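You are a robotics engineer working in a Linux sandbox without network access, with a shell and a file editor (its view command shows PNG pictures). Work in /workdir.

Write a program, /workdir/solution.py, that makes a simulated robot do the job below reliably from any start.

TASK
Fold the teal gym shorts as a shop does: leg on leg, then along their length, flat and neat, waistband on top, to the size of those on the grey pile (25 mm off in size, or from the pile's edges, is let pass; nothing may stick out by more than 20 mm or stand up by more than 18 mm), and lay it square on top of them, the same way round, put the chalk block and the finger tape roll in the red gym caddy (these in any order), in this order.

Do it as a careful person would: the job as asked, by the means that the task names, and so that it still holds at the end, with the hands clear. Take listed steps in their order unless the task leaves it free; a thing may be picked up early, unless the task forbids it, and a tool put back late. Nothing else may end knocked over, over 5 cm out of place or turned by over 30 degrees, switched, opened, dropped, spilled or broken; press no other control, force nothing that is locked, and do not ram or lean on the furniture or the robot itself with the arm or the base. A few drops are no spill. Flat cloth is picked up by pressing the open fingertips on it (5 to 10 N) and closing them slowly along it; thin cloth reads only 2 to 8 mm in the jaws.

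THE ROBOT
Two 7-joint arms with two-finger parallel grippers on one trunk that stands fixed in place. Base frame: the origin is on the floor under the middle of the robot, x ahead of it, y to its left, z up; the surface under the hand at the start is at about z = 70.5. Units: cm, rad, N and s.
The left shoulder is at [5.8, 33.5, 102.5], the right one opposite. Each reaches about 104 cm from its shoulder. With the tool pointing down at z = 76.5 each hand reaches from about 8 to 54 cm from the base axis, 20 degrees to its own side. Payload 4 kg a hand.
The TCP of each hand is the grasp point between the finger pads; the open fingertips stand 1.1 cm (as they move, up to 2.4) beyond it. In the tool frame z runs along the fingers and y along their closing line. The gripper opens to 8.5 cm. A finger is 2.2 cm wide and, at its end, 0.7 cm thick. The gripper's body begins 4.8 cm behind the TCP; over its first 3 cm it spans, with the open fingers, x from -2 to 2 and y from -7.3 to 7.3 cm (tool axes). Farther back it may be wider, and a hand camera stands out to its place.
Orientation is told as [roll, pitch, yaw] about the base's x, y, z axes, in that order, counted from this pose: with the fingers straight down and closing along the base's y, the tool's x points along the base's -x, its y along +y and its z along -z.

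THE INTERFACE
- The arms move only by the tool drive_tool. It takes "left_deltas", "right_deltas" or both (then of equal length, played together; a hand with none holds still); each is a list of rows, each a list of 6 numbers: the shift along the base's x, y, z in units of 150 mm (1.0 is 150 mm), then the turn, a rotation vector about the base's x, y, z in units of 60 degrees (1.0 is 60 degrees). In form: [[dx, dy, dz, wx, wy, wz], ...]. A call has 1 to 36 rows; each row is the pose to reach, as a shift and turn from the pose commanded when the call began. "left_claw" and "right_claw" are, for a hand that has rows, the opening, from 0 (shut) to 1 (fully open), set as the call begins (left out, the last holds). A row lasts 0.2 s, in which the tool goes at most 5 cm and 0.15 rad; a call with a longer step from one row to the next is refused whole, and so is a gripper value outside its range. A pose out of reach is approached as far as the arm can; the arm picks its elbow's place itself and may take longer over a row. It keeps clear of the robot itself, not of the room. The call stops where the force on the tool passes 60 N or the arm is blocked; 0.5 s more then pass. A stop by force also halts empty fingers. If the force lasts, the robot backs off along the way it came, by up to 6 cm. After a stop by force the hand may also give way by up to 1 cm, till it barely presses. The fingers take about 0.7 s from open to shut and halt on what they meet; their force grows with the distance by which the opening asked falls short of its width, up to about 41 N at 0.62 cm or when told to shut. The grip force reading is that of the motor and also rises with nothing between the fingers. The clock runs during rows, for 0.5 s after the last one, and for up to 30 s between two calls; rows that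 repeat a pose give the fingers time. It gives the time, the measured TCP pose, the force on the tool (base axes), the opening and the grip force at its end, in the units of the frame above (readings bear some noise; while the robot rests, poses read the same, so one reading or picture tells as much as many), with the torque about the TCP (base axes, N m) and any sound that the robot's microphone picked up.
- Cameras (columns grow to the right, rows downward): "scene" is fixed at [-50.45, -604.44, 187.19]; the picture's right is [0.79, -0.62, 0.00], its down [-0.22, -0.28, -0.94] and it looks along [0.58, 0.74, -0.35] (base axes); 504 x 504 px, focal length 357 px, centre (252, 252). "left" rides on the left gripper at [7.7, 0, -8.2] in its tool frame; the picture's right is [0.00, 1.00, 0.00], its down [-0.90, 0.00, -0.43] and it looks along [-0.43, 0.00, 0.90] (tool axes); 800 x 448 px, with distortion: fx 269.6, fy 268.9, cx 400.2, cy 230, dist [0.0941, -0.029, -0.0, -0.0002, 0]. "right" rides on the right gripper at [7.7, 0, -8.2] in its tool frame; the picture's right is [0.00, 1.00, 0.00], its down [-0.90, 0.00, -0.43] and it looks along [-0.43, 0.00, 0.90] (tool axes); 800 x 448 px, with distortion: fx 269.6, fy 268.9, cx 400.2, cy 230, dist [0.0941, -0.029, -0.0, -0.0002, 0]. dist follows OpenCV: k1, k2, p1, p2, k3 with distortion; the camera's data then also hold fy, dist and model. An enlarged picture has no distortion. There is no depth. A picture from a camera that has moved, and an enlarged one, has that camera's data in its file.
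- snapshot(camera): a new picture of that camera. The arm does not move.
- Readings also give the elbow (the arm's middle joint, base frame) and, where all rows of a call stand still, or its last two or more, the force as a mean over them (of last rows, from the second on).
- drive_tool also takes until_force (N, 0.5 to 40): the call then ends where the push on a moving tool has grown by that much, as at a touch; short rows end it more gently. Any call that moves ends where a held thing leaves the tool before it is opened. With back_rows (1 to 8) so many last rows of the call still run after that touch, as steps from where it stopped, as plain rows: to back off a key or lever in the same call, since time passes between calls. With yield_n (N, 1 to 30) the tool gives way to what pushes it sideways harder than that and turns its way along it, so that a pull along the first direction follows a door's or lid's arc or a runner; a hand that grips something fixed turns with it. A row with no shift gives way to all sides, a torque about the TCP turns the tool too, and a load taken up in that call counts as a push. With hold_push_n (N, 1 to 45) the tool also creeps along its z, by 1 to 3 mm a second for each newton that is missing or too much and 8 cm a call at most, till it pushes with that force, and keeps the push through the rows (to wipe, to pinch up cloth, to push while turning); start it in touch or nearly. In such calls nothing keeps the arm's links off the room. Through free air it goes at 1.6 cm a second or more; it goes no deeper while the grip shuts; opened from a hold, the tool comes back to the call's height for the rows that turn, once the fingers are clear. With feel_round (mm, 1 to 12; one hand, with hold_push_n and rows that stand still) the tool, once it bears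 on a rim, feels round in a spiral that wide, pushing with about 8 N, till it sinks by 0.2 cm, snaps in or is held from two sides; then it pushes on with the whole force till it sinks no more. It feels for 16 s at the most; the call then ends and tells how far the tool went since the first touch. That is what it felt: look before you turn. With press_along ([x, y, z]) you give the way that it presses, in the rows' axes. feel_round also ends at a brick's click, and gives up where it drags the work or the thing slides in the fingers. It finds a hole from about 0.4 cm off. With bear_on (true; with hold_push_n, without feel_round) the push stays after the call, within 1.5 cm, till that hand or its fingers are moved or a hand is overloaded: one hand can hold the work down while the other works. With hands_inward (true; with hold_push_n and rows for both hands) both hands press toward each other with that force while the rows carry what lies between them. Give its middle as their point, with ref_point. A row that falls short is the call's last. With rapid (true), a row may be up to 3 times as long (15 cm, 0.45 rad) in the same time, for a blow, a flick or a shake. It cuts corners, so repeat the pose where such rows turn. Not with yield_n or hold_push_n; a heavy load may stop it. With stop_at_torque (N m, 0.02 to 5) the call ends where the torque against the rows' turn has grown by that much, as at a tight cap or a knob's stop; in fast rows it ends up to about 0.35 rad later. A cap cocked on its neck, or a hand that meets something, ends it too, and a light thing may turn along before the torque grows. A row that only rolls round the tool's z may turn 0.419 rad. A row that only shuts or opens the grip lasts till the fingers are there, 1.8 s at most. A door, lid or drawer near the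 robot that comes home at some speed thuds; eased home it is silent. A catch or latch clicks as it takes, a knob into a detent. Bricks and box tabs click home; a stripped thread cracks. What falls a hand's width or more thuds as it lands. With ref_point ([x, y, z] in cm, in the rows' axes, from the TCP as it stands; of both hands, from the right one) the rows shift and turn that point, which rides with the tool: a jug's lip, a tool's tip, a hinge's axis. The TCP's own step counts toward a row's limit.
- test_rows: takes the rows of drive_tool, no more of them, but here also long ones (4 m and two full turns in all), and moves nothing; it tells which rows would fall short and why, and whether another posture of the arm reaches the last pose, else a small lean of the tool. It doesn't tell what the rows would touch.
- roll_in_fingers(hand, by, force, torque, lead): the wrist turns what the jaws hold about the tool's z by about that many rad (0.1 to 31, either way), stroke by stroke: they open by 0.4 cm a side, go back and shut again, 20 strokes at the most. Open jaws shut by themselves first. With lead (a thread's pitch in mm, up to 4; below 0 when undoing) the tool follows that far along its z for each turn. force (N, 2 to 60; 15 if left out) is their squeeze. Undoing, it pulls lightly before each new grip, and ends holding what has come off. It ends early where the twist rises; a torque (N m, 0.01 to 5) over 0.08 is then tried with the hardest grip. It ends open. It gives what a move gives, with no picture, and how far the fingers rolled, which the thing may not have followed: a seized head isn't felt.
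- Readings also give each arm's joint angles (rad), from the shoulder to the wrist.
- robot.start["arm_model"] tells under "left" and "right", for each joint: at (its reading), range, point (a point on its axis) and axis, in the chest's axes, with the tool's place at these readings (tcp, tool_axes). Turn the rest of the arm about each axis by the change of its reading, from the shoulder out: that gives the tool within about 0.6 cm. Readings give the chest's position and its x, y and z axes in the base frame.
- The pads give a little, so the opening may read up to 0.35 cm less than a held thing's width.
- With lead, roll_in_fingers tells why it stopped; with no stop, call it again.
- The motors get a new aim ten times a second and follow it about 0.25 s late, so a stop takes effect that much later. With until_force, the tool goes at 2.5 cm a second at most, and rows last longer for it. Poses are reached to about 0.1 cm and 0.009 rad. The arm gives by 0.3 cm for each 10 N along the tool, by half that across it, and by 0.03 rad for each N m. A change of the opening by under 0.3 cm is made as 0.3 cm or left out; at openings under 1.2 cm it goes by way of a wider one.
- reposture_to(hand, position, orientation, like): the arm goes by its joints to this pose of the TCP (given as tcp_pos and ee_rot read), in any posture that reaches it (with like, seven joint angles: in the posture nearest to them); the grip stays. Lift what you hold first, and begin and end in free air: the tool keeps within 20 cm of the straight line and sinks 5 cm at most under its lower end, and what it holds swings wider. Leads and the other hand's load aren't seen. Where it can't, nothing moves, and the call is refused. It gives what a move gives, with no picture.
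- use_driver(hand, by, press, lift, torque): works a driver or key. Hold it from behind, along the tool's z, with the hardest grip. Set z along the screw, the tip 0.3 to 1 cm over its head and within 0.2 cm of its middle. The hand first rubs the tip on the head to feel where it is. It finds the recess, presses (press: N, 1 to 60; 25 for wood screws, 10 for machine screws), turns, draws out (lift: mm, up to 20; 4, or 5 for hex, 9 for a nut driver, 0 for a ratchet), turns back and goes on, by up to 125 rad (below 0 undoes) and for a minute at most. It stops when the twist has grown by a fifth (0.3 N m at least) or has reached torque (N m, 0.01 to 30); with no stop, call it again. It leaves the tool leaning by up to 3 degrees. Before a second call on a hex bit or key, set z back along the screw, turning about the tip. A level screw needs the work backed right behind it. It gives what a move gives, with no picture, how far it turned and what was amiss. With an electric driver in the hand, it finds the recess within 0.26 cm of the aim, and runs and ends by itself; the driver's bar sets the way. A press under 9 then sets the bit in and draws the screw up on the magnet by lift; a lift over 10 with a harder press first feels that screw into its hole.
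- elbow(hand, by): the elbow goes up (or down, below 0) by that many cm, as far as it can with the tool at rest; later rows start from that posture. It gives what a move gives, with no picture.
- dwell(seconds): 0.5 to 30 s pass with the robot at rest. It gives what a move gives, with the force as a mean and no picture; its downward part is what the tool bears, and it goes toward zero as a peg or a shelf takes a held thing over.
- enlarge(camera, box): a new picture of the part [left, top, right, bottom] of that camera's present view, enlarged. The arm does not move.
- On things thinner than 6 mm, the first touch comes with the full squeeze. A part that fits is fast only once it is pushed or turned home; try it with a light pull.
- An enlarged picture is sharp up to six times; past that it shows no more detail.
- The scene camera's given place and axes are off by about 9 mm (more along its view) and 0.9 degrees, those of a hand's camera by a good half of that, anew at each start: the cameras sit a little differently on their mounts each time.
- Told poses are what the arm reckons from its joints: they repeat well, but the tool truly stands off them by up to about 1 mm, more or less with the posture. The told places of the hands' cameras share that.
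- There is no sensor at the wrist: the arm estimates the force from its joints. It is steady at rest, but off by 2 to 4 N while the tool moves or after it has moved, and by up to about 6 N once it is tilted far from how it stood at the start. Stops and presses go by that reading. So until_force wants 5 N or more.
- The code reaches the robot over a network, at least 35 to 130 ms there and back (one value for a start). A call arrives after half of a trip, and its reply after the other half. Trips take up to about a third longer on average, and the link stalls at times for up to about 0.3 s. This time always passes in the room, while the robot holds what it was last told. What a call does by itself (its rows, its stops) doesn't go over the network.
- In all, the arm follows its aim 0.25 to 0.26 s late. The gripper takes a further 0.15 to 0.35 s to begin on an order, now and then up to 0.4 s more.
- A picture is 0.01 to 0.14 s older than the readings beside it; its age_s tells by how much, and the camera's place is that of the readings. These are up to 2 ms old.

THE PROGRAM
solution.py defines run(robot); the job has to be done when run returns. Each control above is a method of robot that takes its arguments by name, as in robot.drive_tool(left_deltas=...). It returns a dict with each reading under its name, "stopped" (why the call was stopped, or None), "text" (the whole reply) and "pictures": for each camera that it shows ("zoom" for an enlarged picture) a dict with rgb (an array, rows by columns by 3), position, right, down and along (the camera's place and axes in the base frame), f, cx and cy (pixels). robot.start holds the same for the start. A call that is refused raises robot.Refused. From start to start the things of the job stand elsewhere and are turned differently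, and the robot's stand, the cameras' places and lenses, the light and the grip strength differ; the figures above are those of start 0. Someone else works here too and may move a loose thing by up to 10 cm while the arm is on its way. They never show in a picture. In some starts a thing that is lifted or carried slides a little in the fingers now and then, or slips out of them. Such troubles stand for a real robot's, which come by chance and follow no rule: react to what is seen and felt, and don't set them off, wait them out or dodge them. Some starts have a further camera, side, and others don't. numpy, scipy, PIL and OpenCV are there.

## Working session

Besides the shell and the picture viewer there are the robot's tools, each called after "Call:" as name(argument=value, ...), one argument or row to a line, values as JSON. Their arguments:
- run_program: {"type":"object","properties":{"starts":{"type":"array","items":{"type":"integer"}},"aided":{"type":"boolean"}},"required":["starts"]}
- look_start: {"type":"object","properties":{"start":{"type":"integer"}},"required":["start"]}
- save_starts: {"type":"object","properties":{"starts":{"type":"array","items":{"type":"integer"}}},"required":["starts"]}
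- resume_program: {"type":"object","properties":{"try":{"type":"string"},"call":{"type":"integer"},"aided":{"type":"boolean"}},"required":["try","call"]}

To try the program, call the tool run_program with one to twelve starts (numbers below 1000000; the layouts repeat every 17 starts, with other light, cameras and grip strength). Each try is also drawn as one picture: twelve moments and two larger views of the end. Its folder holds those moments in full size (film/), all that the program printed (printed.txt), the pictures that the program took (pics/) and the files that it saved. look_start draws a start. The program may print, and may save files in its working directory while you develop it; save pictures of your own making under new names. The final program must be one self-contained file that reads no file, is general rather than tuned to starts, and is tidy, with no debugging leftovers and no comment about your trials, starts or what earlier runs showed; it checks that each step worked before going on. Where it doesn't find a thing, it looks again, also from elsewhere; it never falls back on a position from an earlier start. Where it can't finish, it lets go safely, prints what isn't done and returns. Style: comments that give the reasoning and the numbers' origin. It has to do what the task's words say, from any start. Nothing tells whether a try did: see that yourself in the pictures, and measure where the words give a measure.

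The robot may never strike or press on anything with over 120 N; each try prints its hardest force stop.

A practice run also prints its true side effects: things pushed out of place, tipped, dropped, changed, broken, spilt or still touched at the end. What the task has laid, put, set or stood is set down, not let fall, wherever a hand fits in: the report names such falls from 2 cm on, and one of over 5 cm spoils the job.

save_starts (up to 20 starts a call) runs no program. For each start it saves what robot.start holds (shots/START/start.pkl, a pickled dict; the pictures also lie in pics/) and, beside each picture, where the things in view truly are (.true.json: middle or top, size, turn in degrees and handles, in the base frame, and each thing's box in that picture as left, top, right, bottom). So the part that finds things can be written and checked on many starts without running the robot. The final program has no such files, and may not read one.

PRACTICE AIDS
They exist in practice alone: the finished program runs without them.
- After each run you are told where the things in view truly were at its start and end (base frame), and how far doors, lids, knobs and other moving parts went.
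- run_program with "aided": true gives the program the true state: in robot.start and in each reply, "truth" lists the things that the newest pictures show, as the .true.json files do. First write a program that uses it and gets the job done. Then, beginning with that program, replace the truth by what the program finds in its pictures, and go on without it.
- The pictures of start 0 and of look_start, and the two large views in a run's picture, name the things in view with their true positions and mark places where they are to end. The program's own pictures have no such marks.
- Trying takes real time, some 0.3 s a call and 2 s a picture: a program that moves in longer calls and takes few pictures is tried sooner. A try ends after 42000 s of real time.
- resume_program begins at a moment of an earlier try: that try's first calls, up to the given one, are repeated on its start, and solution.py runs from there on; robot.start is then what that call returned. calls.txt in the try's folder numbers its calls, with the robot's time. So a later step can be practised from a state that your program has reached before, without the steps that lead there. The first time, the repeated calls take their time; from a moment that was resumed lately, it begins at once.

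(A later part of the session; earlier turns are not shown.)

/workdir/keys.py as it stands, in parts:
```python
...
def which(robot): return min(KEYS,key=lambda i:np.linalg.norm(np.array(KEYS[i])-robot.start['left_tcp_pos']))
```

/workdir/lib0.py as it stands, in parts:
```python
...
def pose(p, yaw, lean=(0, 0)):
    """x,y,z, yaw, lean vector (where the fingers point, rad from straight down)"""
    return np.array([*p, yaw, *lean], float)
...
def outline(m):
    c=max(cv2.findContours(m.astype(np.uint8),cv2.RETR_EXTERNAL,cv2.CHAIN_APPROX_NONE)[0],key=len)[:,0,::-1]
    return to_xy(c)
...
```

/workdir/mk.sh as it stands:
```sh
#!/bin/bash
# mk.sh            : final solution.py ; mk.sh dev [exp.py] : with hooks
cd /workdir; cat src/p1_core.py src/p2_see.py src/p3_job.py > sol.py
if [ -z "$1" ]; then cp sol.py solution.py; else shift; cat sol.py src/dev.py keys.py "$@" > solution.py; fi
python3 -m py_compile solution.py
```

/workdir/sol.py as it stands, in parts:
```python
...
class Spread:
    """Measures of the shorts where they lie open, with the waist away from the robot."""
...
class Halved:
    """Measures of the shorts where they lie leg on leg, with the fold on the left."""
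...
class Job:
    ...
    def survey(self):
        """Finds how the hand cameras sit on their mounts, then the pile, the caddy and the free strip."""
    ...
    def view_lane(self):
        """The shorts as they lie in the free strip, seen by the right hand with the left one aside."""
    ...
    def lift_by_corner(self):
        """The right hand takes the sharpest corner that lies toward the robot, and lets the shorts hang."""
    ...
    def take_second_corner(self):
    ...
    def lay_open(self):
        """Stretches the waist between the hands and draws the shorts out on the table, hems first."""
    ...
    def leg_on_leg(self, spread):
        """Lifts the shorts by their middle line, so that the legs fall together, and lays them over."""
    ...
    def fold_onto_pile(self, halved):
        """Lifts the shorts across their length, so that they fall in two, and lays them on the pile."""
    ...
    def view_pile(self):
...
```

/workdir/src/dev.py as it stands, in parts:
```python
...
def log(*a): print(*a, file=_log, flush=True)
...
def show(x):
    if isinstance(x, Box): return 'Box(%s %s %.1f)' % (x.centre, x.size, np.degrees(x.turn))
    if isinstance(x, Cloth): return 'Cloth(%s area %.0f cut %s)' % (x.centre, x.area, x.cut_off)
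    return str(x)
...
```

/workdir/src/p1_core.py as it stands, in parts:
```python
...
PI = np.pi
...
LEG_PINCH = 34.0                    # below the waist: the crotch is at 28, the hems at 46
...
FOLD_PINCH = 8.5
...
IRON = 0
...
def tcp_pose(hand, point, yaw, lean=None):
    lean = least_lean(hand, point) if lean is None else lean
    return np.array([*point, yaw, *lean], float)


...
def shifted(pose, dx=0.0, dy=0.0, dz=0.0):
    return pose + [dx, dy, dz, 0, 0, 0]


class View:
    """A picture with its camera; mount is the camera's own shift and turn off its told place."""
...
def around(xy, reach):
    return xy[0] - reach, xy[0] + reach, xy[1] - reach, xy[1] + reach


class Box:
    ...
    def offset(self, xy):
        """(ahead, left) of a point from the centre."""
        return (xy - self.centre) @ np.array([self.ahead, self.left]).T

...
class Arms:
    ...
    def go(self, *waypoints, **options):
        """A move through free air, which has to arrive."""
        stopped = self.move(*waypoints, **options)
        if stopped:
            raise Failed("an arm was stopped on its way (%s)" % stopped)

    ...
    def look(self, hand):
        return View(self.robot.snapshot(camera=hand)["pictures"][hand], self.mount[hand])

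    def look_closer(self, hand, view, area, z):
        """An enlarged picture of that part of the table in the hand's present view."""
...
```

```bash
cd /workdir && cat > x2.py <<'E'
def dev_stereo(job,hand,area,z,moves):
    arms=job.arms; p0=arms.pose[hand]; v=View(job.last,arms.mount[hand]) if 0 else None
    for d in moves:
        if any(d): arms.go({hand:shifted(p0,*d)},rest=1)
        v=arms.look(hand); arms.look_closer(hand,v,area,z)
def dev_measure(job):
    c=job.view_lane(); lo,hi=c.outline.min(0)-3,c.outline.max(0)+3
    dev_stereo(job,'right',(lo[0],hi[0],lo[1],hi[1]),72,[(0,0,0),(0,-12,-3)])
    return c
def dev_main(robot):
    global SLACK,IRON,FOLD_PINCH,LEG_PINCH
    I=which(robot); k=VAR.index(I)
    SLACK=(0.8,1.6,2.4)[k%3]; IRON=(0,4)[k//3%2]; FOLD_PINCH=(8.5,7)[k//6]
    log('VAR',I,SLACK,IRON,FOLD_PINCH)
    job=Job(robot); arms=job.arms
    job.survey(); job.lift_by_corner(); job.take_second_corner(); job.lay_open()
    s=Spread(dev_measure(job)); log('SPREAD',s.width,s.length,s.turn,s.waist,s.corners,s.cloth.area)
    job.leg_on_leg(s)
    h=Halved(dev_measure(job)); log('HALVED',show(h.box),h.origin,h.cloth.area)
    job.fold_onto_pile(h)
    b=job.view_pile(); log('PACKET',job.pile.offset(b.centre),b.size,job.pile.size)
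    dev_stereo(job,'left',around(job.pile.centre,19),76,[(0,0,0),(10,0,-2),(5,-8,-2)])
    C=job.pile.centre
    arms.go({'right':tcp_pose('right',[C[0],C[1]-30,81],-PI/2,(0,1.2))},rest=1); arms.look('right')
VAR=[0,1,2,3,4,5,6,7,8,9,10,11]
E
./mk.sh dev x2.py
```

```text
(no output)
```

Call:
run_program(
  starts=[0,1,2,3,4,5,6,7,8,9,10,11],
  aided=true,
)

```text
start 0: the program ran to its end; ended at 139 s after 85 calls; force stops 0; side effects: none; picture: runs/011_start0/film.png
truly, at the start (base frame, cm): teal gym shorts middle [55.5, -17.3, 74.0], its own corners (two of the hem, then the upper outer ends) [[60.4, -18.4, 70.6], [59.9, -6.6, 70.6], [48.8, -5.4, 71.0], [46.5, -20.2, 70.7]], the middle of its top edge [53.4, -9.6, 70.6], 18% lying open; chalk block middle [73.6, 32.1, 72.0], turned -81.0 degrees; red gym caddy top [73.2, 16.5, 70.9], turned -90.0 degrees; finger tape roll middle [73.0, 43.3, 71.7], turned -83.0 degrees; folded gym shorts middle [49.6, 31.5, 73.3], turned -88.0 degrees; folded gym shorts middle [48.8, 31.3, 71.7], turned -91.0 degrees; linen tray middle [49.9, 32.1, 71.1], turned -90.0 degrees
truly, at the end (base frame, cm): teal gym shorts middle [47.3, 34.5, 75.4], its own corners (two of the hem, then the upper outer ends) [[52.8, 22.6, 74.3], [54.6, 20.6, 74.7], [62.1, 31.7, 76.1], [60.0, 31.9, 77.0]], the middle of its top edge [62.0, 46.6, 74.6], 29% lying open; chalk block middle [73.6, 32.1, 72.0], turned -81.0 degrees; red gym caddy top [73.2, 16.5, 70.9], turned -90.0 degrees; finger tape roll middle [73.0, 43.3, 71.7], turned -83.0 degrees; gym caddy middle [73.2, 16.5, 72.7], turned -90.0 degrees; folded gym shorts middle [49.5, 31.5, 73.3], turned -88.0 degrees; linen tray middle [49.9,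 32.1, 71.1], turned -90.0 degrees; folded gym shorts middle [48.8, 31.3, 71.7], turned -91.0 degrees
truly, parts that move: coffee mill drawer slides from 0 (shut) to 75 (open) mm: 0 at the start, 0 to 0 on the way, 0 at the end; coffee mill crank turns from 0 (shut) to 360 (open) degrees: 0 at the start, 0 to 0 on the way, 0 at the end

start 1: the program ran to its end; ended at 140 s after 79 calls; force stops 0; side effects: none; picture: runs/011_start1/film.png
truly, at the start (base frame, cm): teal gym shorts middle [45.5, -12.3, 74.0], its own corners (two of the hem, then the upper outer ends) [[50.4, -13.4, 70.6], [49.9, -1.6, 70.6], [38.8, -0.4, 71.0], [36.5, -15.2, 70.7]], the middle of its top edge [43.4, -4.6, 70.6], 18% lying open; chalk block middle [61.1, 36.4, 72.0], turned -104.0 degrees; red gym caddy top [62.3, 21.2, 70.9], turned -92.0 degrees; finger tape roll middle [60.8, 46.0, 71.7], turned -97.0 degrees; gym caddy middle [62.3, 21.2, 72.7], turned -92.0 degrees; folded gym shorts middle [37.2, 34.0, 73.3], turned -89.0 degrees; folded gym shorts middle [36.4, 33.8, 71.7], turned -91.0 degrees; linen tray middle [37.6, 34.5, 71.1], turned -90.0 degrees; coffee mill crank middle [54.0, -63.7, 90.3], turned to 0.0 degrees (shut 0.0, open 360.0); coffee pad middle [65.0, -47.5, 72.3], turned 0.0 degrees; coffee mill middle [54.0, -57.0, 78.8], turned -90.0 degrees; coffee pad middle [65.0, -47.5, 71.1], turned 0.0 degrees; coffee mill drawer middle [51.8, -57.0, 73.7], slid to 0.0 (shut 0.0, open 7.5); coffee dripper middle [75.7, -52.8, 86.4], turned 170.0 degrees
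truly, at the end (base frame, cm): teal gym shorts middle [36.0, 41.7, 76.1], its own corners (two of the hem, then the upper outer ends) [[37.0, 29.2, 75.5], [46.1, 38.3, 74.2], [39.9, 35.4, 77.8], [54.4, 40.4, 73.3]], the middle of its top edge [46.6, 47.1, 74.9], 24% lying open; chalk block middle [61.1, 36.4, 72.0], turned -104.0 degrees; red gym caddy top [62.3, 21.2, 70.9], turned -92.0 degrees; finger tape roll middle [60.8, 46.0, 71.7], turned -97.0 degrees; folded gym shorts middle [37.1, 34.0, 73.3], turned -89.0 degrees; gym caddy middle [62.3, 21.2, 72.7], turned -92.0 degrees; linen tray middle [37.5, 34.6, 71.1], turned -90.0 degrees; folded gym shorts middle [36.3, 33.8, 71.7], turned -91.0 degrees
truly, parts that move: coffee mill crank turns from 0 (shut) to 360 (open) degrees: 0 at the start, 0 to 0 on the way, 0 at the end; coffee mill drawer slides from 0 (shut) to 75 (open) mm: 0 at the start, 0 to 0 on the way, 0 at the end

start 2: the program ran to its end; ended at 131 s after 81 calls; force stops 0; side effects: none; picture: runs/011_start2/film.png
truly, at the start (base frame, cm): teal gym shorts middle [50.5, -12.3, 74.0], its own corners (two of the hem, then the upper outer ends) [[55.4, -13.4, 70.6], [54.9, -1.6, 70.6], [43.8, -0.4, 71.0], [41.5, -15.2, 70.7]], the middle of its top edge [48.4, -4.6, 70.6], 18% lying open; chalk block middle [68.6, 36.6, 72.0], turned -72.0 degrees; red gym caddy top [66.7, 22.4, 70.9], turned -89.0 degrees; finger tape roll middle [67.3, 45.8, 71.7], turned -69.0 degrees; folded gym shorts middle [41.0, 36.4, 73.3], turned -90.0 degrees; gym caddy middle [66.7, 22.4, 72.7], turned -89.0 degrees; coffee mill crank middle [59.0, -63.7, 90.3], turned to 0.0 degrees (shut 0.0, open 360.0); coffee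 mill middle [59.0, -57.0, 78.8], turned -90.0 degrees; linen tray middle [41.4, 37.0, 71.1], turned -91.0 degrees; folded gym shorts middle [40.2, 36.3, 71.7], turned -92.0 degrees; coffee pad middle [70.0, -47.5, 72.3], turned 0.0 degrees; coffee mill drawer middle [56.8, -57.0, 73.7], slid to 0.0 (shut 0.0, open 7.5); coffee pad middle [70.0, -47.5, 71.1], turned 0.0 degrees
truly, at the end (base frame, cm): teal gym shorts middle [39.2, 39.6, 75.3], its own corners (two of the hem, then the upper outer ends) [[42.8, 24.3, 74.3], [46.8, 25.8, 75.3], [54.0, 35.6, 75.4], [52.8, 36.5, 76.9]], the middle of its top edge [54.6, 51.9, 75.4], 30% lying open; chalk block middle [68.6, 36.6, 72.0], turned -72.0 degrees; red gym caddy top [66.7, 22.4, 70.9], turned -89.0 degrees; finger tape roll middle [67.3, 45.8, 71.7], turned -69.0 degrees; gym caddy middle [66.7, 22.4, 72.7], turned -89.0 degrees; folded gym shorts middle [41.0, 36.4, 73.3], turned -90.0 degrees; linen tray middle [41.4, 37.0, 71.1], turned -91.0 degrees; folded gym shorts middle [40.2, 36.3, 71.7], turned -92.0 degrees
truly, parts that move: coffee mill crank turns from 0 (shut) to 360 (open) degrees: 0 at the start, 0 to 0 on the way, 0 at the end; coffee mill drawer slides from 0 (shut) to 75 (open) mm: 0 at the start, 0 to 0 on the way, 0 at the end

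start 3: the program ran to its end; ended at 84 s after 49 calls; force stops 0; side effects: gym shorts is still touched; picture: runs/011_start3/film.png
truly, at the start (base frame, cm): teal gym shorts middle [45.5, 2.7, 74.0], its own corners (two of the hem, then the upper outer ends) [[50.4, 1.6, 70.6], [49.9, 13.4, 70.6], [38.8, 14.6, 71.0], [36.5, -0.2, 70.7]], the middle of its top edge [43.4, 10.4, 70.6], 18% lying open; chalk block middle [64.7, 52.0, 72.0], turned -122.0 degrees; red gym caddy top [63.2, 36.5, 70.9], turned -90.0 degrees; finger tape roll middle [61.6, 62.8, 71.7], turned -107.0 degrees; gym caddy middle [63.2, 36.5, 72.7], turned -90.0 degrees; folded gym shorts middle [37.8, 47.5, 73.3], turned -90.0 degrees; folded gym shorts middle [37.0, 47.4, 71.7], turned -93.0 degrees; linen tray middle [38.2, 48.0, 71.1], turned -92.0 degrees
truly, at the end (base frame, cm): teal gym shorts middle [53.6, -13.5, 88.8], its own corners (two of the hem, then the upper outer ends) [[30.0, -12.7, 75.2], [32.0, -9.3, 75.4], [76.6, -13.7, 84.5], [75.1, -16.3, 84.3]], the middle of its top edge [77.2, -14.0, 98.6], 14% lying open; chalk block middle [64.7, 52.0, 72.0], turned -122.0 degrees; red gym caddy top [63.2, 36.5, 70.9], turned -90.0 degrees; finger tape roll middle [61.6, 62.8, 71.7], turned -107.0 degrees; coffee dripper middle [75.7, -37.8, 86.4], turned 170.0 degrees; coffee pad middle [65.0, -32.5, 72.3], turned 0.0 degrees; coffee carafe middle [75.4, -37.7, 76.3], turned 170.0 degrees; coffee pad middle [65.0, -32.5, 71.1], turned 0.0 degrees; coffee mill middle [54.0, -42.0, 78.8], turned -90.0 degrees
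truly, parts that move: coffee mill crank turns from 0 (shut) to 360 (open) degrees: 0 at the start, 0 to 0 on the way, 0 at the end; coffee mill drawer slides from 0 (shut) to 75 (open) mm: 0 at the start, 0 to 0 on the way, 0 at the end
^^^^^^^^^^^^^^^^^^^^
            middle_at(fold, TABLE + 1.3, span), step=3)
            ^^^^^^^^^^^^^^^^^^^^^^^^^^^^^^^^^^^^^^^^^^^
  File "solution.py", line 272, in go
    raise Failed("an arm was stopped on its way (%s)" % stopped)
<run_path>.Failed: an arm was stopped on its way (out of reach)

start 4: the program ran to its end; ended at 72 s after 53 calls; force stops 0; side effects: gym shorts is still touched; picture: runs/011_start4/film.png
truly, at the start (base frame, cm): teal gym shorts middle [55.5, -2.3, 74.0], its own corners (two of the hem, then the upper outer ends) [[60.4, -3.4, 70.6], [59.9, 8.4, 70.6], [48.8, 9.6, 71.0], [46.5, -5.2, 70.7]], the middle of its top edge [53.4, 5.4, 70.6], 18% lying open; chalk block middle [70.7, 43.8, 72.0], turned -81.0 degrees; red gym caddy top [72.3, 28.6, 70.9], turned -93.0 degrees; finger tape roll middle [72.4, 53.3, 71.7], turned -79.0 degrees; folded gym shorts middle [47.8, 43.5, 73.3], turned -89.0 degrees; folded gym shorts middle [47.0, 43.2, 71.7], turned -91.0 degrees; linen tray middle [48.2, 44.0, 71.1], turned -90.0 degrees
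truly, at the end (base frame, cm): teal gym shorts middle [56.7, -11.0, 76.5], its own corners (two of the hem, then the upper outer ends) [[32.2, -26.6, 71.4], [39.3, 0.7, 70.6], [79.4, -9.4, 72.4], [78.2, -15.7, 74.4]], the middle of its top edge [78.8, -9.0, 85.8], 46% lying open; chalk block middle [70.7, 43.8, 72.0], turned -81.0 degrees; red gym caddy top [72.3, 28.6, 70.9], turned -93.0 degrees; finger tape roll middle [72.4, 53.3, 71.7], turned -79.0 degrees; coffee pad middle [75.0, -37.5, 72.3], turned 0.0 degrees; coffee pad middle [75.0, -37.5, 71.1], turned 0.0 degrees; coffee dripper middle [85.7, -42.8, 86.4], turned 170.0 degrees; coffee carafe middle [85.4, -42.7, 76.3], turned 170.0 degrees; coffee mill middle [64.0, -47.0, 78.8], turned -90.0 degrees; gym caddy middle [72.3, 28.6, 72.7], turned -93.0 degrees
truly, parts that move: coffee mill crank turns from 0 (shut) to 360 (open) degrees: 0 at the start, 0 to 0 on the way, 0 at the end; coffee mill drawer slides from 0 (shut) to 75 (open) mm: 0 at the start, 0 to 0 on the way, 0 at the end
- 30, 100, span), step=3.5)
    ~~~~~~~^^^^^^^^^^^^^^^^^^^^^^^^^^^^^^^^^^^^^^^^^^^^^^^^^^^^^^^^^^^^^^^^^^^^^^^^^^^^^^^^^^^^^^^^^^^^^
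  File "solution.py", line 272, in go
    raise Failed("an arm was stopped on its way (%s)" % stopped)
<run_path>.Failed: an arm was stopped on its way (out of reach)

start 5: the program ran to its end; ended at 84 s after 49 calls; force stops 0; side effects: gym shorts is still touched; picture: runs/011_start5/film.png
truly, at the start (base frame, cm): teal gym shorts middle [50.5, -2.3, 74.0], its own corners (two of the hem, then the upper outer ends) [[55.4, -3.4, 70.6], [54.9, 8.4, 70.6], [43.8, 9.6, 71.0], [41.5, -5.2, 70.7]], the middle of its top edge [48.4, 5.4, 70.6], 18% lying open; chalk block middle [69.8, 45.3, 72.0], turned -108.0 degrees; red gym caddy top [67.9, 31.3, 70.9], turned -92.0 degrees; finger tape roll middle [68.5, 53.5, 71.7], turned -92.0 degrees; folded gym shorts middle [42.7, 41.4, 73.3], turned -93.0 degrees; gym caddy middle [67.9, 31.3, 72.7], turned -92.0 degrees; folded gym shorts middle [41.8, 41.8, 71.7], turned -96.0 degrees; linen tray middle [43.1, 41.9, 71.1], turned -95.0 degrees
truly, at the end (base frame, cm): teal gym shorts middle [52.4, -21.8, 87.0], its own corners (two of the hem, then the upper outer ends) [[30.0, -22.0, 75.1], [29.5, -18.2, 74.1], [74.5, -20.8, 83.1], [74.1, -23.1, 83.1]], the middle of its top edge [76.0, -20.6, 94.4], 17% lying open; chalk block middle [69.8, 45.3, 72.0], turned -108.0 degrees; red gym caddy top [67.9, 31.3, 70.9], turned -92.0 degrees; finger tape roll middle [68.5, 53.5, 71.7], turned -92.0 degrees; coffee dripper middle [80.7, -42.8, 86.4], turned 170.0 degrees; coffee pad middle [70.0, -37.5, 72.3], turned 0.0 degrees; coffee pad middle [70.0, -37.5, 71.1], turned 0.0 degrees; coffee carafe middle [80.4, -42.7, 76.3], turned 170.0 degrees; coffee mill middle [59.0,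 -47.0, 78.8], turned -90.0 degrees; cup of coffee beans middle [66.0, -58.0, 74.0], turned 0.0 degrees
truly, parts that move: coffee mill crank turns from 0 (shut) to 360 (open) degrees: 0 at the start, 0 to 0 on the way, 0 at the end; coffee mill drawer slides from 0 (shut) to 75 (open) mm: 0 at the start, 0 to 0 on the way, 0 at the end
^^^^^^^^^^^^^^^^^^^^
            middle_at(fold, TABLE + 1.3, span), step=3)
            ^^^^^^^^^^^^^^^^^^^^^^^^^^^^^^^^^^^^^^^^^^^
  File "solution.py", line 272, in go
    raise Failed("an arm was stopped on its way (%s)" % stopped)
<run_path>.Failed: an arm was stopped on its way (out of reach)

start 6: the program ran to its end; ended at 137 s after 79 calls; force stops 0; side effects: none; picture: runs/011_start6/film.png
truly, at the start (base frame, cm): teal gym shorts middle [45.5, -7.3, 74.0], its own corners (two of the hem, then the upper outer ends) [[50.4, -8.4, 70.6], [49.9, 3.4, 70.6], [38.8, 4.6, 71.0], [36.5, -10.2, 70.7]], the middle of its top edge [43.4, 0.4, 70.6], 18% lying open; chalk block middle [60.4, 41.7, 72.0], turned -59.0 degrees; red gym caddy top [62.3, 26.5, 70.9], turned -90.0 degrees; finger tape roll middle [62.9, 51.8, 71.7], turned -82.0 degrees; gym caddy middle [62.3, 26.5, 72.7], turned -90.0 degrees; folded gym shorts middle [37.4, 38.7, 73.3], turned -88.0 degrees; folded gym shorts middle [36.6, 38.5, 71.7], turned -90.0 degrees; linen tray middle [37.8, 39.2, 71.1], turned -89.0 degrees
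truly, at the end (base frame, cm): teal gym shorts middle [37.3, 46.8, 76.1], its own corners (two of the hem, then the upper outer ends) [[41.0, 37.3, 74.4], [43.8, 38.3, 74.3], [43.4, 38.6, 78.3], [53.2, 50.3, 72.3]], the middle of its top edge [48.6, 53.3, 74.4], 24% lying open; chalk block middle [60.4, 41.7, 72.0], turned -59.0 degrees; red gym caddy top [62.3, 26.5, 70.9], turned -90.0 degrees; finger tape roll middle [62.9, 51.8, 71.7], turned -82.0 degrees; folded gym shorts middle [37.4, 38.7, 73.3], turned -88.0 degrees; linen tray middle [37.8, 39.2, 71.1], turned -89.0 degrees; gym caddy middle [62.3, 26.5, 72.7], turned -90.0 degrees; folded gym shorts middle [36.6, 38.5, 71.7], turned -90.0 degrees
truly, parts that move: coffee mill crank turns from 0 (shut) to 360 (open) degrees: 0 at the start, 0 to 0 on the way, 0 at the end; coffee mill drawer slides from 0 (shut) to 75 (open) mm: 0 at the start, 0 to 0 on the way, 0 at the end

start 7: the program ran to its end; ended at 134 s after 83 calls; force stops 0; side effects: none; picture: runs/011_start7/film.png
truly, at the start (base frame, cm): teal gym shorts middle [55.2, 4.5, 74.0], its own corners (two of the hem, then the upper outer ends) [[60.0, 3.5, 70.6], [59.3, 15.2, 70.6], [48.2, 16.2, 71.0], [46.2, 1.4, 70.7]], the middle of its top edge [52.9, 12.1, 70.6], 18% lying open; chalk block middle [71.1, 45.6, 72.0], turned -78.0 degrees; red gym caddy top [72.8, 31.7, 70.9], turned -92.0 degrees; finger tape roll middle [72.6, 53.3, 71.7], turned -94.0 degrees; folded gym shorts middle [48.9, 46.7, 73.3], turned -88.0 degrees; coffee mill crank middle [64.0, -53.7, 90.3], turned to 0.0 degrees (shut 0.0, open 360.0); coffee mill middle [64.0, -47.0, 78.8], turned -90.0 degrees; folded gym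 shorts middle [48.1, 46.5, 71.7], turned -91.0 degrees; coffee mill drawer middle [61.8, -47.0, 73.7], slid to 0.0 (shut 0.0, open 7.5); coffee pad middle [75.0, -37.5, 72.3], turned 0.0 degrees; linen tray middle [49.2, 47.2, 71.1], turned -89.0 degrees; coffee pad middle [75.0, -37.5, 71.1], turned 0.0 degrees
truly, at the end (base frame, cm): teal gym shorts middle [50.0, 55.5, 75.1], its own corners (two of the hem, then the upper outer ends) [[67.2, 60.8, 70.7], [49.1, 57.4, 74.2], [42.3, 38.6, 76.7], [59.6, 42.4, 74.6]], the middle of its top edge [41.8, 38.0, 76.8], 32% lying open; chalk block middle [71.1, 45.6, 72.0], turned -78.0 degrees; red gym caddy top [72.8, 31.7, 70.9], turned -92.0 degrees; finger tape roll middle [72.6, 53.3, 71.7], turned -94.0 degrees; gym caddy middle [72.8, 31.7, 72.7], turned -92.0 degrees; folded gym shorts middle [48.9, 46.7, 73.3], turned -88.0 degrees; linen tray middle [49.2, 47.2, 71.1], turned -89.0 degrees; folded gym shorts middle [48.1, 46.5, 71.7], turned -91.0 degrees
truly, parts that move: coffee mill crank turns from 0 (shut) to 360 (open) degrees: 0 at the start, 0 to 0 on the way, 0 at the end; coffee mill drawer slides from 0 (shut) to 75 (open) mm: 0 at the start, 0 to 0 on the way, 0 at the end

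start 8: the program ran to its end; ended at 132 s after 85 calls; force stops 0; side effects: none; picture: runs/011_start8/film.png
truly, at the start (base frame, cm): teal gym shorts middle [45.5, -7.3, 74.0], its own corners (two of the hem, then the upper outer ends) [[50.4, -8.4, 70.6], [49.9, 3.4, 70.6], [38.8, 4.6, 71.0], [36.5, -10.2, 70.7]], the middle of its top edge [43.4, 0.4, 70.6], 18% lying open; chalk block middle [64.3, 42.4, 72.0], turned -98.0 degrees; red gym caddy top [60.3, 27.0, 70.9], turned -89.0 degrees; finger tape roll middle [61.5, 53.6, 71.7], turned -105.0 degrees; coffee pad middle [65.0, -42.5, 72.3], turned 0.0 degrees; coffee pad middle [65.0, -42.5, 71.1], turned 0.0 degrees; coffee mill middle [54.0, -52.0, 78.8], turned -90.0 degrees; coffee mill crank middle [54.0, -58.7, 90.3], turned to 0.0 degrees (shut 0.0, open 360.0); coffee mill drawer middle [51.8, -52.0, 73.7], slid to 0.0 (shut 0.0, open 7.5); coffee dripper middle [75.7, -47.8, 86.4], turned 170.0 degrees; folded gym shorts middle [36.2, 38.8, 73.3], turned -91.0 degrees; gym caddy middle [60.3, 27.0, 72.7], turned -89.0 degrees; folded gym shorts middle [35.4, 38.7, 71.7], turned -93.0 degrees; linen tray middle [36.6, 39.3, 71.1], turned -92.0 degrees; coffee carafe middle [75.4, -47.7, 76.3], turned 170.0 degrees
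truly, at the end (base frame, cm): teal gym shorts middle [36.5, 47.6, 76.1], its own corners (two of the hem, then the upper outer ends) [[35.3, 35.5, 74.3], [50.1, 44.3, 72.6], [40.6, 42.6, 77.5], [53.5, 42.5, 72.9]], the middle of its top edge [46.9, 54.1, 74.3], 20% lying open; chalk block middle [64.3, 42.4, 72.0], turned -98.0 degrees; red gym caddy top [60.3, 27.0, 70.9], turned -89.0 degrees; finger tape roll middle [61.5, 53.6, 71.7], turned -105.0 degrees; gym caddy middle [60.3, 27.0, 72.7], turned -89.0 degrees; folded gym shorts middle [35.9, 38.8, 73.3], turned -90.0 degrees; linen tray middle [36.3, 39.3, 71.1], turned -92.0 degrees; folded gym shorts middle [35.1, 38.7, 71.7], turned -93.0 degrees
truly, parts that move: coffee mill crank turns from 0 (shut) to 360 (open) degrees: 0 at the start, 0 to 0 on the way, 0 at the end; coffee mill drawer slides from 0 (shut) to 75 (open) mm: 0 at the start, 0 to 0 on the way, 0 at the end

start 9: the program ran to its end; ended at 132 s after 80 calls; force stops 0; side effects: none; picture: runs/011_start9/film.png
truly, at the start (base frame, cm): teal gym shorts middle [50.5, -7.3, 74.0], its own corners (two of the hem, then the upper outer ends) [[55.4, -8.4, 70.6], [54.9, 3.4, 70.6], [43.8, 4.6, 71.0], [41.5, -10.2, 70.7]], the middle of its top edge [48.4, 0.4, 70.6], 18% lying open; chalk block middle [69.2, 42.3, 72.0], turned -85.0 degrees; red gym caddy top [68.2, 26.5, 70.9], turned -90.0 degrees; finger tape roll middle [66.4, 51.6, 71.7], turned -90.0 degrees; folded gym shorts middle [42.7, 33.2, 73.3], turned -96.0 degrees; folded gym shorts middle [42.0, 33.9, 71.7], turned -98.0 degrees; linen tray middle [43.1, 33.7, 71.1], turned -97.0 degrees; gym caddy middle [68.2, 26.5, 72.7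], turned -90.0 degrees; coffee pad middle [70.0, -42.5, 72.3], turned 0.0 degrees; coffee pad middle [70.0, -42.5, 71.1], turned 0.0 degrees; coffee mill middle [59.0, -52.0, 78.8], turned -90.0 degrees; coffee mill drawer middle [56.8, -52.0, 73.7], slid to 0.0 (shut 0.0, open 7.5)
truly, at the end (base frame, cm): teal gym shorts middle [41.4, 35.7, 75.2], its own corners (two of the hem, then the upper outer ends) [[43.7, 20.9, 74.3], [46.8, 19.9, 74.3], [56.8, 30.9, 75.6], [52.3, 31.3, 77.2]], the middle of its top edge [57.5, 46.4, 75.8], 31% lying open; chalk block middle [69.2, 42.3, 72.0], turned -85.0 degrees; red gym caddy top [68.2, 26.5, 70.9], turned -90.0 degrees; finger tape roll middle [66.4, 51.6, 71.7], turned -90.0 degrees; folded gym shorts middle [42.7, 33.2, 73.3], turned -96.0 degrees; linen tray middle [43.1, 33.7, 71.1], turned -97.0 degrees; folded gym shorts middle [42.0, 33.9, 71.7], turned -98.0 degrees; gym caddy middle [68.2, 26.5, 72.7], turned -90.0 degrees
truly, parts that move: coffee mill drawer slides from 0 (shut) to 75 (open) mm: 0 at the start, 0 to 0 on the way, 0 at the end; coffee mill crank turns from 0 (shut) to 360 (open) degrees: 0 at the start, 0 to 0 on the way, 0 at the end

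start 10: the program ran to its end; ended at 139 s after 80 calls; force stops 0; side effects: none; picture: runs/011_start10/film.png
truly, at the start (base frame, cm): teal gym shorts middle [50.5, -12.3, 74.0], its own corners (two of the hem, then the upper outer ends) [[55.4, -13.4, 70.6], [54.9, -1.6, 70.6], [43.8, -0.4, 71.0], [41.5, -15.2, 70.7]], the middle of its top edge [48.4, -4.6, 70.6], 18% lying open; chalk block middle [68.9, 34.5, 72.0], turned -77.0 degrees; red gym caddy top [67.3, 19.7, 70.9], turned -84.0 degrees; finger tape roll middle [63.6, 46.2, 71.7], turned -99.0 degrees; folded gym shorts middle [41.7, 34.9, 73.3], turned -88.0 degrees; folded gym shorts middle [40.9, 34.7, 71.7], turned -91.0 degrees; linen tray middle [42.0, 35.5, 71.1], turned -90.0 degrees; gym caddy middle [67.3, 19.7, 72.7], turned -84.0 degrees; coffee pad middle [70.0, -47.5, 72.3], turned 0.0 degrees; coffee pad middle [70.0, -47.5, 71.1], turned 0.0 degrees
truly, at the end (base frame, cm): teal gym shorts middle [39.7, 43.3, 76.3], its own corners (two of the hem, then the upper outer ends) [[42.7, 30.6, 74.3], [50.6, 40.9, 74.8], [43.1, 36.2, 78.9], [55.7, 40.8, 75.4]], the middle of its top edge [49.8, 48.7, 76.8], 20% lying open; chalk block middle [68.9, 34.5, 72.0], turned -77.0 degrees; red gym caddy top [67.3, 19.7, 70.9], turned -84.0 degrees; finger tape roll middle [63.6, 46.2, 71.7], turned -99.0 degrees; gym caddy middle [67.3, 19.7, 72.7], turned -84.0 degrees; folded gym shorts middle [41.6, 34.9, 73.3], turned -88.0 degrees; linen tray middle [42.0, 35.5, 71.1], turned -90.0 degrees; folded gym shorts middle [40.9, 34.7, 71.7], turned -91.0 degrees
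truly, parts that move: coffee mill drawer slides from 0 (shut) to 75 (open) mm: 0 at the start, 0 to 0 on the way, 0 at the end; coffee mill crank turns from 0 (shut) to 360 (open) degrees: 0 at the start, 0 to 0 on the way, 0 at the end

start 11: the program ran to its end; ended at 128 s after 86 calls; force stops 0; side effects: none; picture: runs/011_start11/film.png
truly, at the start (base frame, cm): teal gym shorts middle [55.5, -12.3, 74.0], its own corners (two of the hem, then the upper outer ends) [[60.4, -13.4, 70.6], [59.9, -1.6, 70.6], [48.8, -0.4, 71.0], [46.5, -15.2, 70.7]], the middle of its top edge [53.4, -4.6, 70.6], 18% lying open; chalk block middle [71.3, 37.5, 72.0], turned -87.0 degrees; red gym caddy top [72.7, 23.0, 70.9], turned -87.0 degrees; finger tape roll middle [71.8, 45.0, 71.7], turned -99.0 degrees; folded gym shorts middle [47.8, 30.1, 73.3], turned -85.0 degrees; coffee mill crank middle [64.0, -63.7, 90.3], turned to 0.0 degrees (shut 0.0, open 360.0); folded gym shorts middle [47.0, 30.2, 71.7], turned -88.0 degrees; coffee mill middle [64.0, -57.0, 78.8], turned -90.0 degrees; coffee mill drawer middle [61.8, -57.0, 73.7], slid to 0.0 (shut 0.0, open 7.5); linen tray middle [48.1, 30.7, 71.1], turned -87.0 degrees
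truly, at the end (base frame, cm): teal gym shorts middle [45.7, 33.5, 75.3], its own corners (two of the hem, then the upper outer ends) [[52.5, 21.5, 74.3], [55.8, 20.6, 74.6], [60.7, 30.6, 75.4], [57.7, 30.6, 77.2]], the middle of its top edge [58.4, 47.3, 75.7], 29% lying open; chalk block middle [71.3, 37.5, 72.0], turned -87.0 degrees; red gym caddy top [72.7, 23.0, 70.9], turned -87.0 degrees; finger tape roll middle [71.8, 45.0, 71.7], turned -99.0 degrees; folded gym shorts middle [47.7, 30.1, 73.3], turned -85.0 degrees; linen tray middle [48.1, 30.7, 71.1], turned -87.0 degrees; folded gym shorts middle [47.0, 30.2, 71.7], turned -88.0 degrees; gym caddy middle [72.7, 23.0, 72.7], turned -87.0 degrees
truly, parts that move: coffee mill crank turns from 0 (shut) to 360 (open) degrees: 0 at the start, 0 to 0 on the way, 0 at the end; coffee mill drawer slides from 0 (shut) to 75 (open) mm: 0 at the start, 0 to 0 on the way, 0 at the end
```

```bash
cd /workdir; for s in 0 1 2 3 4 5 6 7 8 9 10 11; do echo "--- $s"; grep -E "VAR|hanging_corner|draw_taut|SPREAD|inseams|HALVED|PACKET|real|Failed:" runs/011_start$s/log.txt | sed 's/array//g; s/np.float64//g; s/  >> //' | cut -c1-150 | awk '/hanging_corner/{n++; l=$0; next} {if(n){print n"x",l; n=0} print}' | sed -E 's/([0-9]\.[0-9]{2})[0-9]+/\1/g' | tr '\n' ';' ; echo; done
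```

```text
--- 0
VAR 0 0.8 0 8.5;5x hanging_corner (([ 44.03, -11.35,  84.46]), (1.34));35 drive draw_taut:627<lay_open:702 t=48 L[ 35.7 -5.1 122.2] w0.20 g41 F[ 0 -2 -2] q[ 0.5 0.3 -0.5 1. 0.1 1.6 0.6] R[ 36. -39.3 122.4] w0.26 g40 F[-2 ;draw_taut ((33.11), True);SPREAD 34.47 46.26 -0.06 [ 79.2  -21.13] {'left': ([81.4, -4. ]), 'right': ([ 79.2, -38.4])} 1956.86;inseams (([ 45.09, -21.75]), 0.0);52 drive draw_taut:627<leg_on_leg:727 t=83 L[ 43.2 -35.7 101.4] w0.40 g12 F[ 1 -1 -2] q[ 1. 0.8 -0.1 0.9 0.2 0.9 -1.2] R[ 76.8 -37. 101.6] w0.59 g31 F;draw_taut ((33.65), True);HALVED Box([ 56.39 -18.21] [47.03 28.13] -2.3) [80.28 -5.32] 1079.7;PACKET [-0.62  0.69] [28.   29.12] [27.2 30.4];real 3090;
--- 1
VAR 1 1.6 0 8.5;2x hanging_corner (([41.31, -8.64, 83.89]), (1.67));29 drive draw_taut:627<lay_open:702 t=52 L[ 35.9 -0.7 122.2] w0.37 g13 F[ 2 -2 -1] q[ 0.9 0.2 0.2 1. -0.2 1.7 0.8] R[ 36. -33.7 122.4] w0.22 g45 F[ 0 ;draw_taut ((32.03), True);SPREAD 34.64 48.31 -0.05 [ 76.5  -16.91] {'left': ([77.2,  0.4]), 'right': ([ 75.4, -34.2])} 1308.48;inseams (([43.12, -4.11]), 0.0);46 drive draw_taut:627<leg_on_leg:727 t=87 L[ 37.1 -30.9 101.7] w0.18 g45 F[ 5 -1 0] q[ 1.3 0.7 0.3 1. -0.3 1.1 -1. ] R[ 75.7 -32.4 101.3] w0.67 g39 F;draw_taut ((38.63), False);HALVED Box([ 53.34 -13.29] [54.89 25.68] 3.4) [79.37  0.02] 987.18;PACKET [1.85 5.19] [31.74 25.79] [27.62 29.9 ];real 3314;
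--- 2
VAR 2 2.4 0 8.5;3x hanging_corner (([43.44, -6.63, 84.07]), (1.37));31 drive draw_taut:627<lay_open:702 t=46 L[ 36.1 0.9 122.3] w0.20 g44 F[ 0 -2 1] q[ 0.9 0.2 0.2 1.1 -0.2 1.7 0.9] R[ 36. -33.1 122.4] w0.27 g44 F[ 1 -;draw_taut ((32.99), True);SPREAD 35.02 47.80 -0.03 [ 75.6  -16.06] {'left': ([77.2,  1.4]), 'right': ([ 75.8, -33.6])} 1995.34;inseams (([ 41.55, -16.6 ]), 0.0);48 drive draw_taut:627<leg_on_leg:727 t=79 L[ 40.2 -30.2 101.9] w0.37 g40 F[3 1 0] q[ 1.2 0.8 0.3 0.9 -0.2 1.2 -1. ] R[ 73.1 -31.1 101.6] w0.48 g43 F[;draw_taut ((32.87), True);HALVED Box([ 53.08 -11.86] [47.81 28.4 ] -1.1) [76.58  1.32] 1100.8;PACKET [-0.56  1.14] [28.12 29.96] [27.44 30.28];real 3145;
--- 3
VAR 3 0.8 4 8.5;3x hanging_corner (([38.51,  3.54, 84.09]), (2.05));31 drive draw_taut:627<lay_open:702 t=50 L[ 35.9 15.2 122.2] w0.32 g12 F[ 0 -4 -2] q[-0.7 0.2 -1.4 1.2 0. 1.7 0.9] R[ 36. -18.5 122.4] w0.29 g44 F[ 0 ;draw_taut ((32.68), True);SPREAD 35.60 45.69 0.00 [76.   -0.61] {'left': ([76.8, 17.2]), 'right': ([ 77. , -18.4])} 1992.66;inseams (([42.01, -1.9 ]), 2.0);48 drive draw_taut:627<leg_on_leg:727 t=84 L[ 41. -11.4 102.5] w0.43 g11 F[ 3 -1 -2] q[ 0.6 0.7 -0.6 1. 0.4 1.5 -1.1] R[ 73.1 -13.7 101.8] w0.52 g32 F;draw_taut ((32.72), True);<run_path>.Failed: an arm was stopped on its way (out of reach);real 2225;
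--- 4
VAR 4 1.6 4 8.5;6x hanging_corner (([45.37, -0.4 , 84.17]), (1.14));37 drive draw_taut:627<lay_open:702 t=45 L[ 36. 7.5 122.2] w0.18 g32 F[ 0 -3 -1] q[-0.3 0.3 -1.3 1.2 0.2 1.7 0.6] R[ 35.9 -26.9 122.5] w0.30 g32 F[0 4;draw_taut ((33.46), True);SPREAD 34.84 44.45 -0.05 [77.8  -8.15] {'left': ([79.6,  9.2]), 'right': ([ 77.8, -25.6])} 1942.54;inseams (([ 43.63, -10.59]), 0.0);<run_path>.Failed: an arm was stopped on its way (out of reach);real 1771;
--- 5
VAR 5 2.4 4 8.5;3x hanging_corner (([45.69,  2.84, 84.25]), (1.12));31 drive draw_taut:627<lay_open:702 t=47 L[ 36. 10.6 122.2] w0.20 g10 F[ 0 -2 0] q[ 0.5 0.1 -0. 1.2 -0.2 1.7 1. ] R[ 36. -24.1 122.4] w0.27 g34 F[ 0 2;draw_taut ((33.75), True);SPREAD 34.84 47.03 -0.05 [75.4  -6.16] {'left': ([77. , 11.2]), 'right': ([ 75.2, -23.6])} 1936.76;inseams (([41.31, -7.1 ]), 0.0);48 drive draw_taut:627<leg_on_leg:727 t=82 L[ 40. -21.4 102.1] w0.39 g34 F[ 3 1 -1] q[ 1. 0.7 0.1 0.9 -0. 1.4 -1. ] R[ 72.9 -21.8 101.6] w0.47 g34 F[-;draw_taut ((33.17), True);<run_path>.Failed: an arm was stopped on its way (out of reach);real 2073;
--- 6
VAR 6 0.8 0 7;2x hanging_corner (([40.73, -3.56, 83.97]), (1.76));29 drive draw_taut:627<lay_open:702 t=50 L[ 36. 5.5 122.2] w0.36 g5 F[ 0 -2 -2] q[ 0.9 0.2 0.4 1.1 -0.2 1.7 1. ] R[ 36. -29.4 122.4] w0.29 g35 F[ 1 2 ;draw_taut ((33.96), True);SPREAD 35.60 46.88 0.01 [ 77.7 -10.2] {'left': ([77.4,  7.6]), 'right': ([ 77.8, -28. ])} 1365.36;inseams (([43.57,  1.27]), 0.0);46 drive draw_taut:627<leg_on_leg:727 t=83 L[ 39.3 -26.2 101.8] w0.80 g33 F[ 2 0 -1] q[ 1.3 0.8 0.5 0.9 -0.4 1.3 -0.9] R[ 75.6 -27.2 101.3] w0.72 g28 ;draw_taut ((36.56), True);HALVED Box([54.33 -8.12] [53.23 26.01] 0.9) [80.19  5.06] 1014.0;PACKET [1.31 4.72] [30.29 25.22] [28.09 30.68];real 3171;
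--- 7
VAR 7 1.6 0 7;4x hanging_corner (([44.1 ,  2.3 , 84.04]), (1.27));33 drive draw_taut:627<lay_open:702 t=46 L[ 36. 10.8 122.3] w0.28 g36 F[ 1 -4 0] q[-0.3 0.2 -1.1 1.2 0. 1.7 0.9] R[ 36.1 -24.2 122.4] w0.28 g25 F[ 0 3;draw_taut ((33.95), True);SPREAD 34.81 46.13 0.02 [81.6 -3.8] {'left': ([81.2, 13.6]), 'right': ([ 82.2, -21.2])} 1295.04;inseams (([47.3 ,  6.27]), 0.0);50 drive draw_taut:627<leg_on_leg:727 t=78 L[ 42.3 -21.3 102.1] w0.48 g37 F[ 4 -1 1] q[ 0.8 0.8 -0.5 0.9 0.4 1.4 -1.2] R[ 80.5 -22. 101.4] w0.87 g32 F;draw_taut ((38.75), False);HALVED Box([57.02 -3.04] [51.76 31.69] 9.1) [80.54 10.21] 1075.58;PACKET [2.5  3.75] [32.25 28.  ] [27.8 30.6];real 3007;
--- 8
VAR 8 2.4 0 7;5x hanging_corner (([43.65, -2.19, 84.06]), (1.35));35 drive draw_taut:627<lay_open:702 t=47 L[ 36. 5.6 122.3] w0.24 g10 F[0 1 1] q[-0. 0.2 -0.9 1.1 0.1 1.7 0.7] R[ 36. -28.7 122.4] w0.28 g35 F[1 3 0] q;draw_taut ((33.31), True);SPREAD 35.82 47.98 -0.03 [ 76.3 -11.3] {'left': ([76.8,  6.6]), 'right': ([ 75.6, -29.2])} 1328.24;inseams (([42.69,  0.78]), 0.0);52 drive draw_taut:627<leg_on_leg:727 t=77 L[ 38.3 -25.7 102. ] w0.36 g34 F[ 2 1 -1] q[ 0.9 0.8 -0.5 0.8 0.4 1.3 -1.2] R[ 74.4 -26.7 101.4] w0.80 g30 ;draw_taut ((36.31), True);HALVED Box([53.1  -4.63] [55.45 20.66] -0.3) [79.87  5.29] 760.88;PACKET [1.93 6.37] [29.8 21.5] [27.57 30.  ];real 3237;
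--- 9
VAR 9 0.8 4 7;2x hanging_corner (([45.9 , -4.47, 84.34]), (1.09));29 drive draw_taut:627<lay_open:702 t=47 L[ 36. 3.5 122.3] w0.17 g41 F[ 1 -4 -1] q[ 0.2 0.2 -0.7 1.1 0. 1.7 0.7] R[ 36. -31.4 122.4] w0.27 g44 F[ 0 3 ;draw_taut ((33.97), True);SPREAD 35.45 45.99 0.05 [ 74.6  -13.92] {'left': ([74. ,  3.8]), 'right': ([ 76. , -31.6])} 1979.4;inseams (([ 40.7 , -16.64]), 0.0);46 drive draw_taut:627<leg_on_leg:727 t=77 L[ 39.4 -28.1 101.6] w0.37 g44 F[ 1 0 -2] q[ 0.9 0.8 -0.4 0.8 0.3 1.3 -1.2] R[ 71.8 -29. 101.5] w0.48 g44 F;draw_taut ((32.32), True);HALVED Box([52.33 -9.98] [47.14 29.5 ] -2.2) [75.9   3.39] 1114.64;PACKET [-0.37  0.06] [29.26 29.57] [27.32 30.32];real 2962;
--- 10
VAR 10 1.6 4 7;2x hanging_corner (([ 42.68, -10.39,  83.86]), (1.46));29 drive draw_taut:627<lay_open:702 t=46 L[ 35.9 -1.8 122.3] w0.29 g43 F[ 0 -2 -2] q[ 0.9 0.2 0.2 1. -0.2 1.7 0.8] R[ 36.1 -35.7 122.4] w0.29 g43 F[ 1;draw_taut ((32.92), True);SPREAD 35.00 46.57 -0.01 [ 77.5 -17.3] {'left': ([77.6,  0.2]), 'right': ([ 77. , -34.8])} 1302.38;inseams (([43.68, -6.27]), 0.0);46 drive draw_taut:627<leg_on_leg:727 t=81 L[ 39.8 -32.5 101.6] w0.36 g43 F[ 4 2 -4] q[ 1.2 0.8 0.2 0.9 -0.2 1. -1. ] R[ 75.6 -33.9 101.6] w0.68 g34 F;draw_taut ((35.80), True);HALVED Box([ 54.89 -11.89] [53.41 22.27] -1.7) [81.07 -2.07] 787.84;PACKET [0.06 6.06] [29.87 23.12] [27.8 30.8];real 3248;
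--- 11
VAR 11 2.4 4 7;5x hanging_corner (([45.9 , -6.6 , 84.46]), (1.13));35 drive draw_taut:627<lay_open:702 t=45 L[ 35.9 0.2 122.3] w0.20 g28 F[ 0 -2 -3] q[ 0.2 0.3 -0.8 1. 0.1 1.7 0.6] R[ 36. -34.2 122.4] w0.27 g28 F[-1 2;draw_taut ((33.35), True);SPREAD 35.88 47.25 -0.06 [ 77.6  -17.06] {'left': ([79.4,  0.8]), 'right': ([ 77., -35.])} 1994.94;inseams (([ 43.52, -17.18]), 0.0);52 drive draw_taut:627<leg_on_leg:727 t=74 L[ 41.7 -30.8 101.5] w0.41 g28 F[ 3 -1 -2] q[ 0.9 0.8 -0.4 0.9 0.4 1.1 -1.2] R[ 75.3 -32. 101.6] w0.65 g16 ;draw_taut ((33.56), True);HALVED Box([ 55.31 -12.88] [48.34 27.3 ] 0.4) [78.78  0.49] 1090.56;PACKET [-0.7   1.92] [27.47 28.41] [27.56 30.46];real 2958;
```

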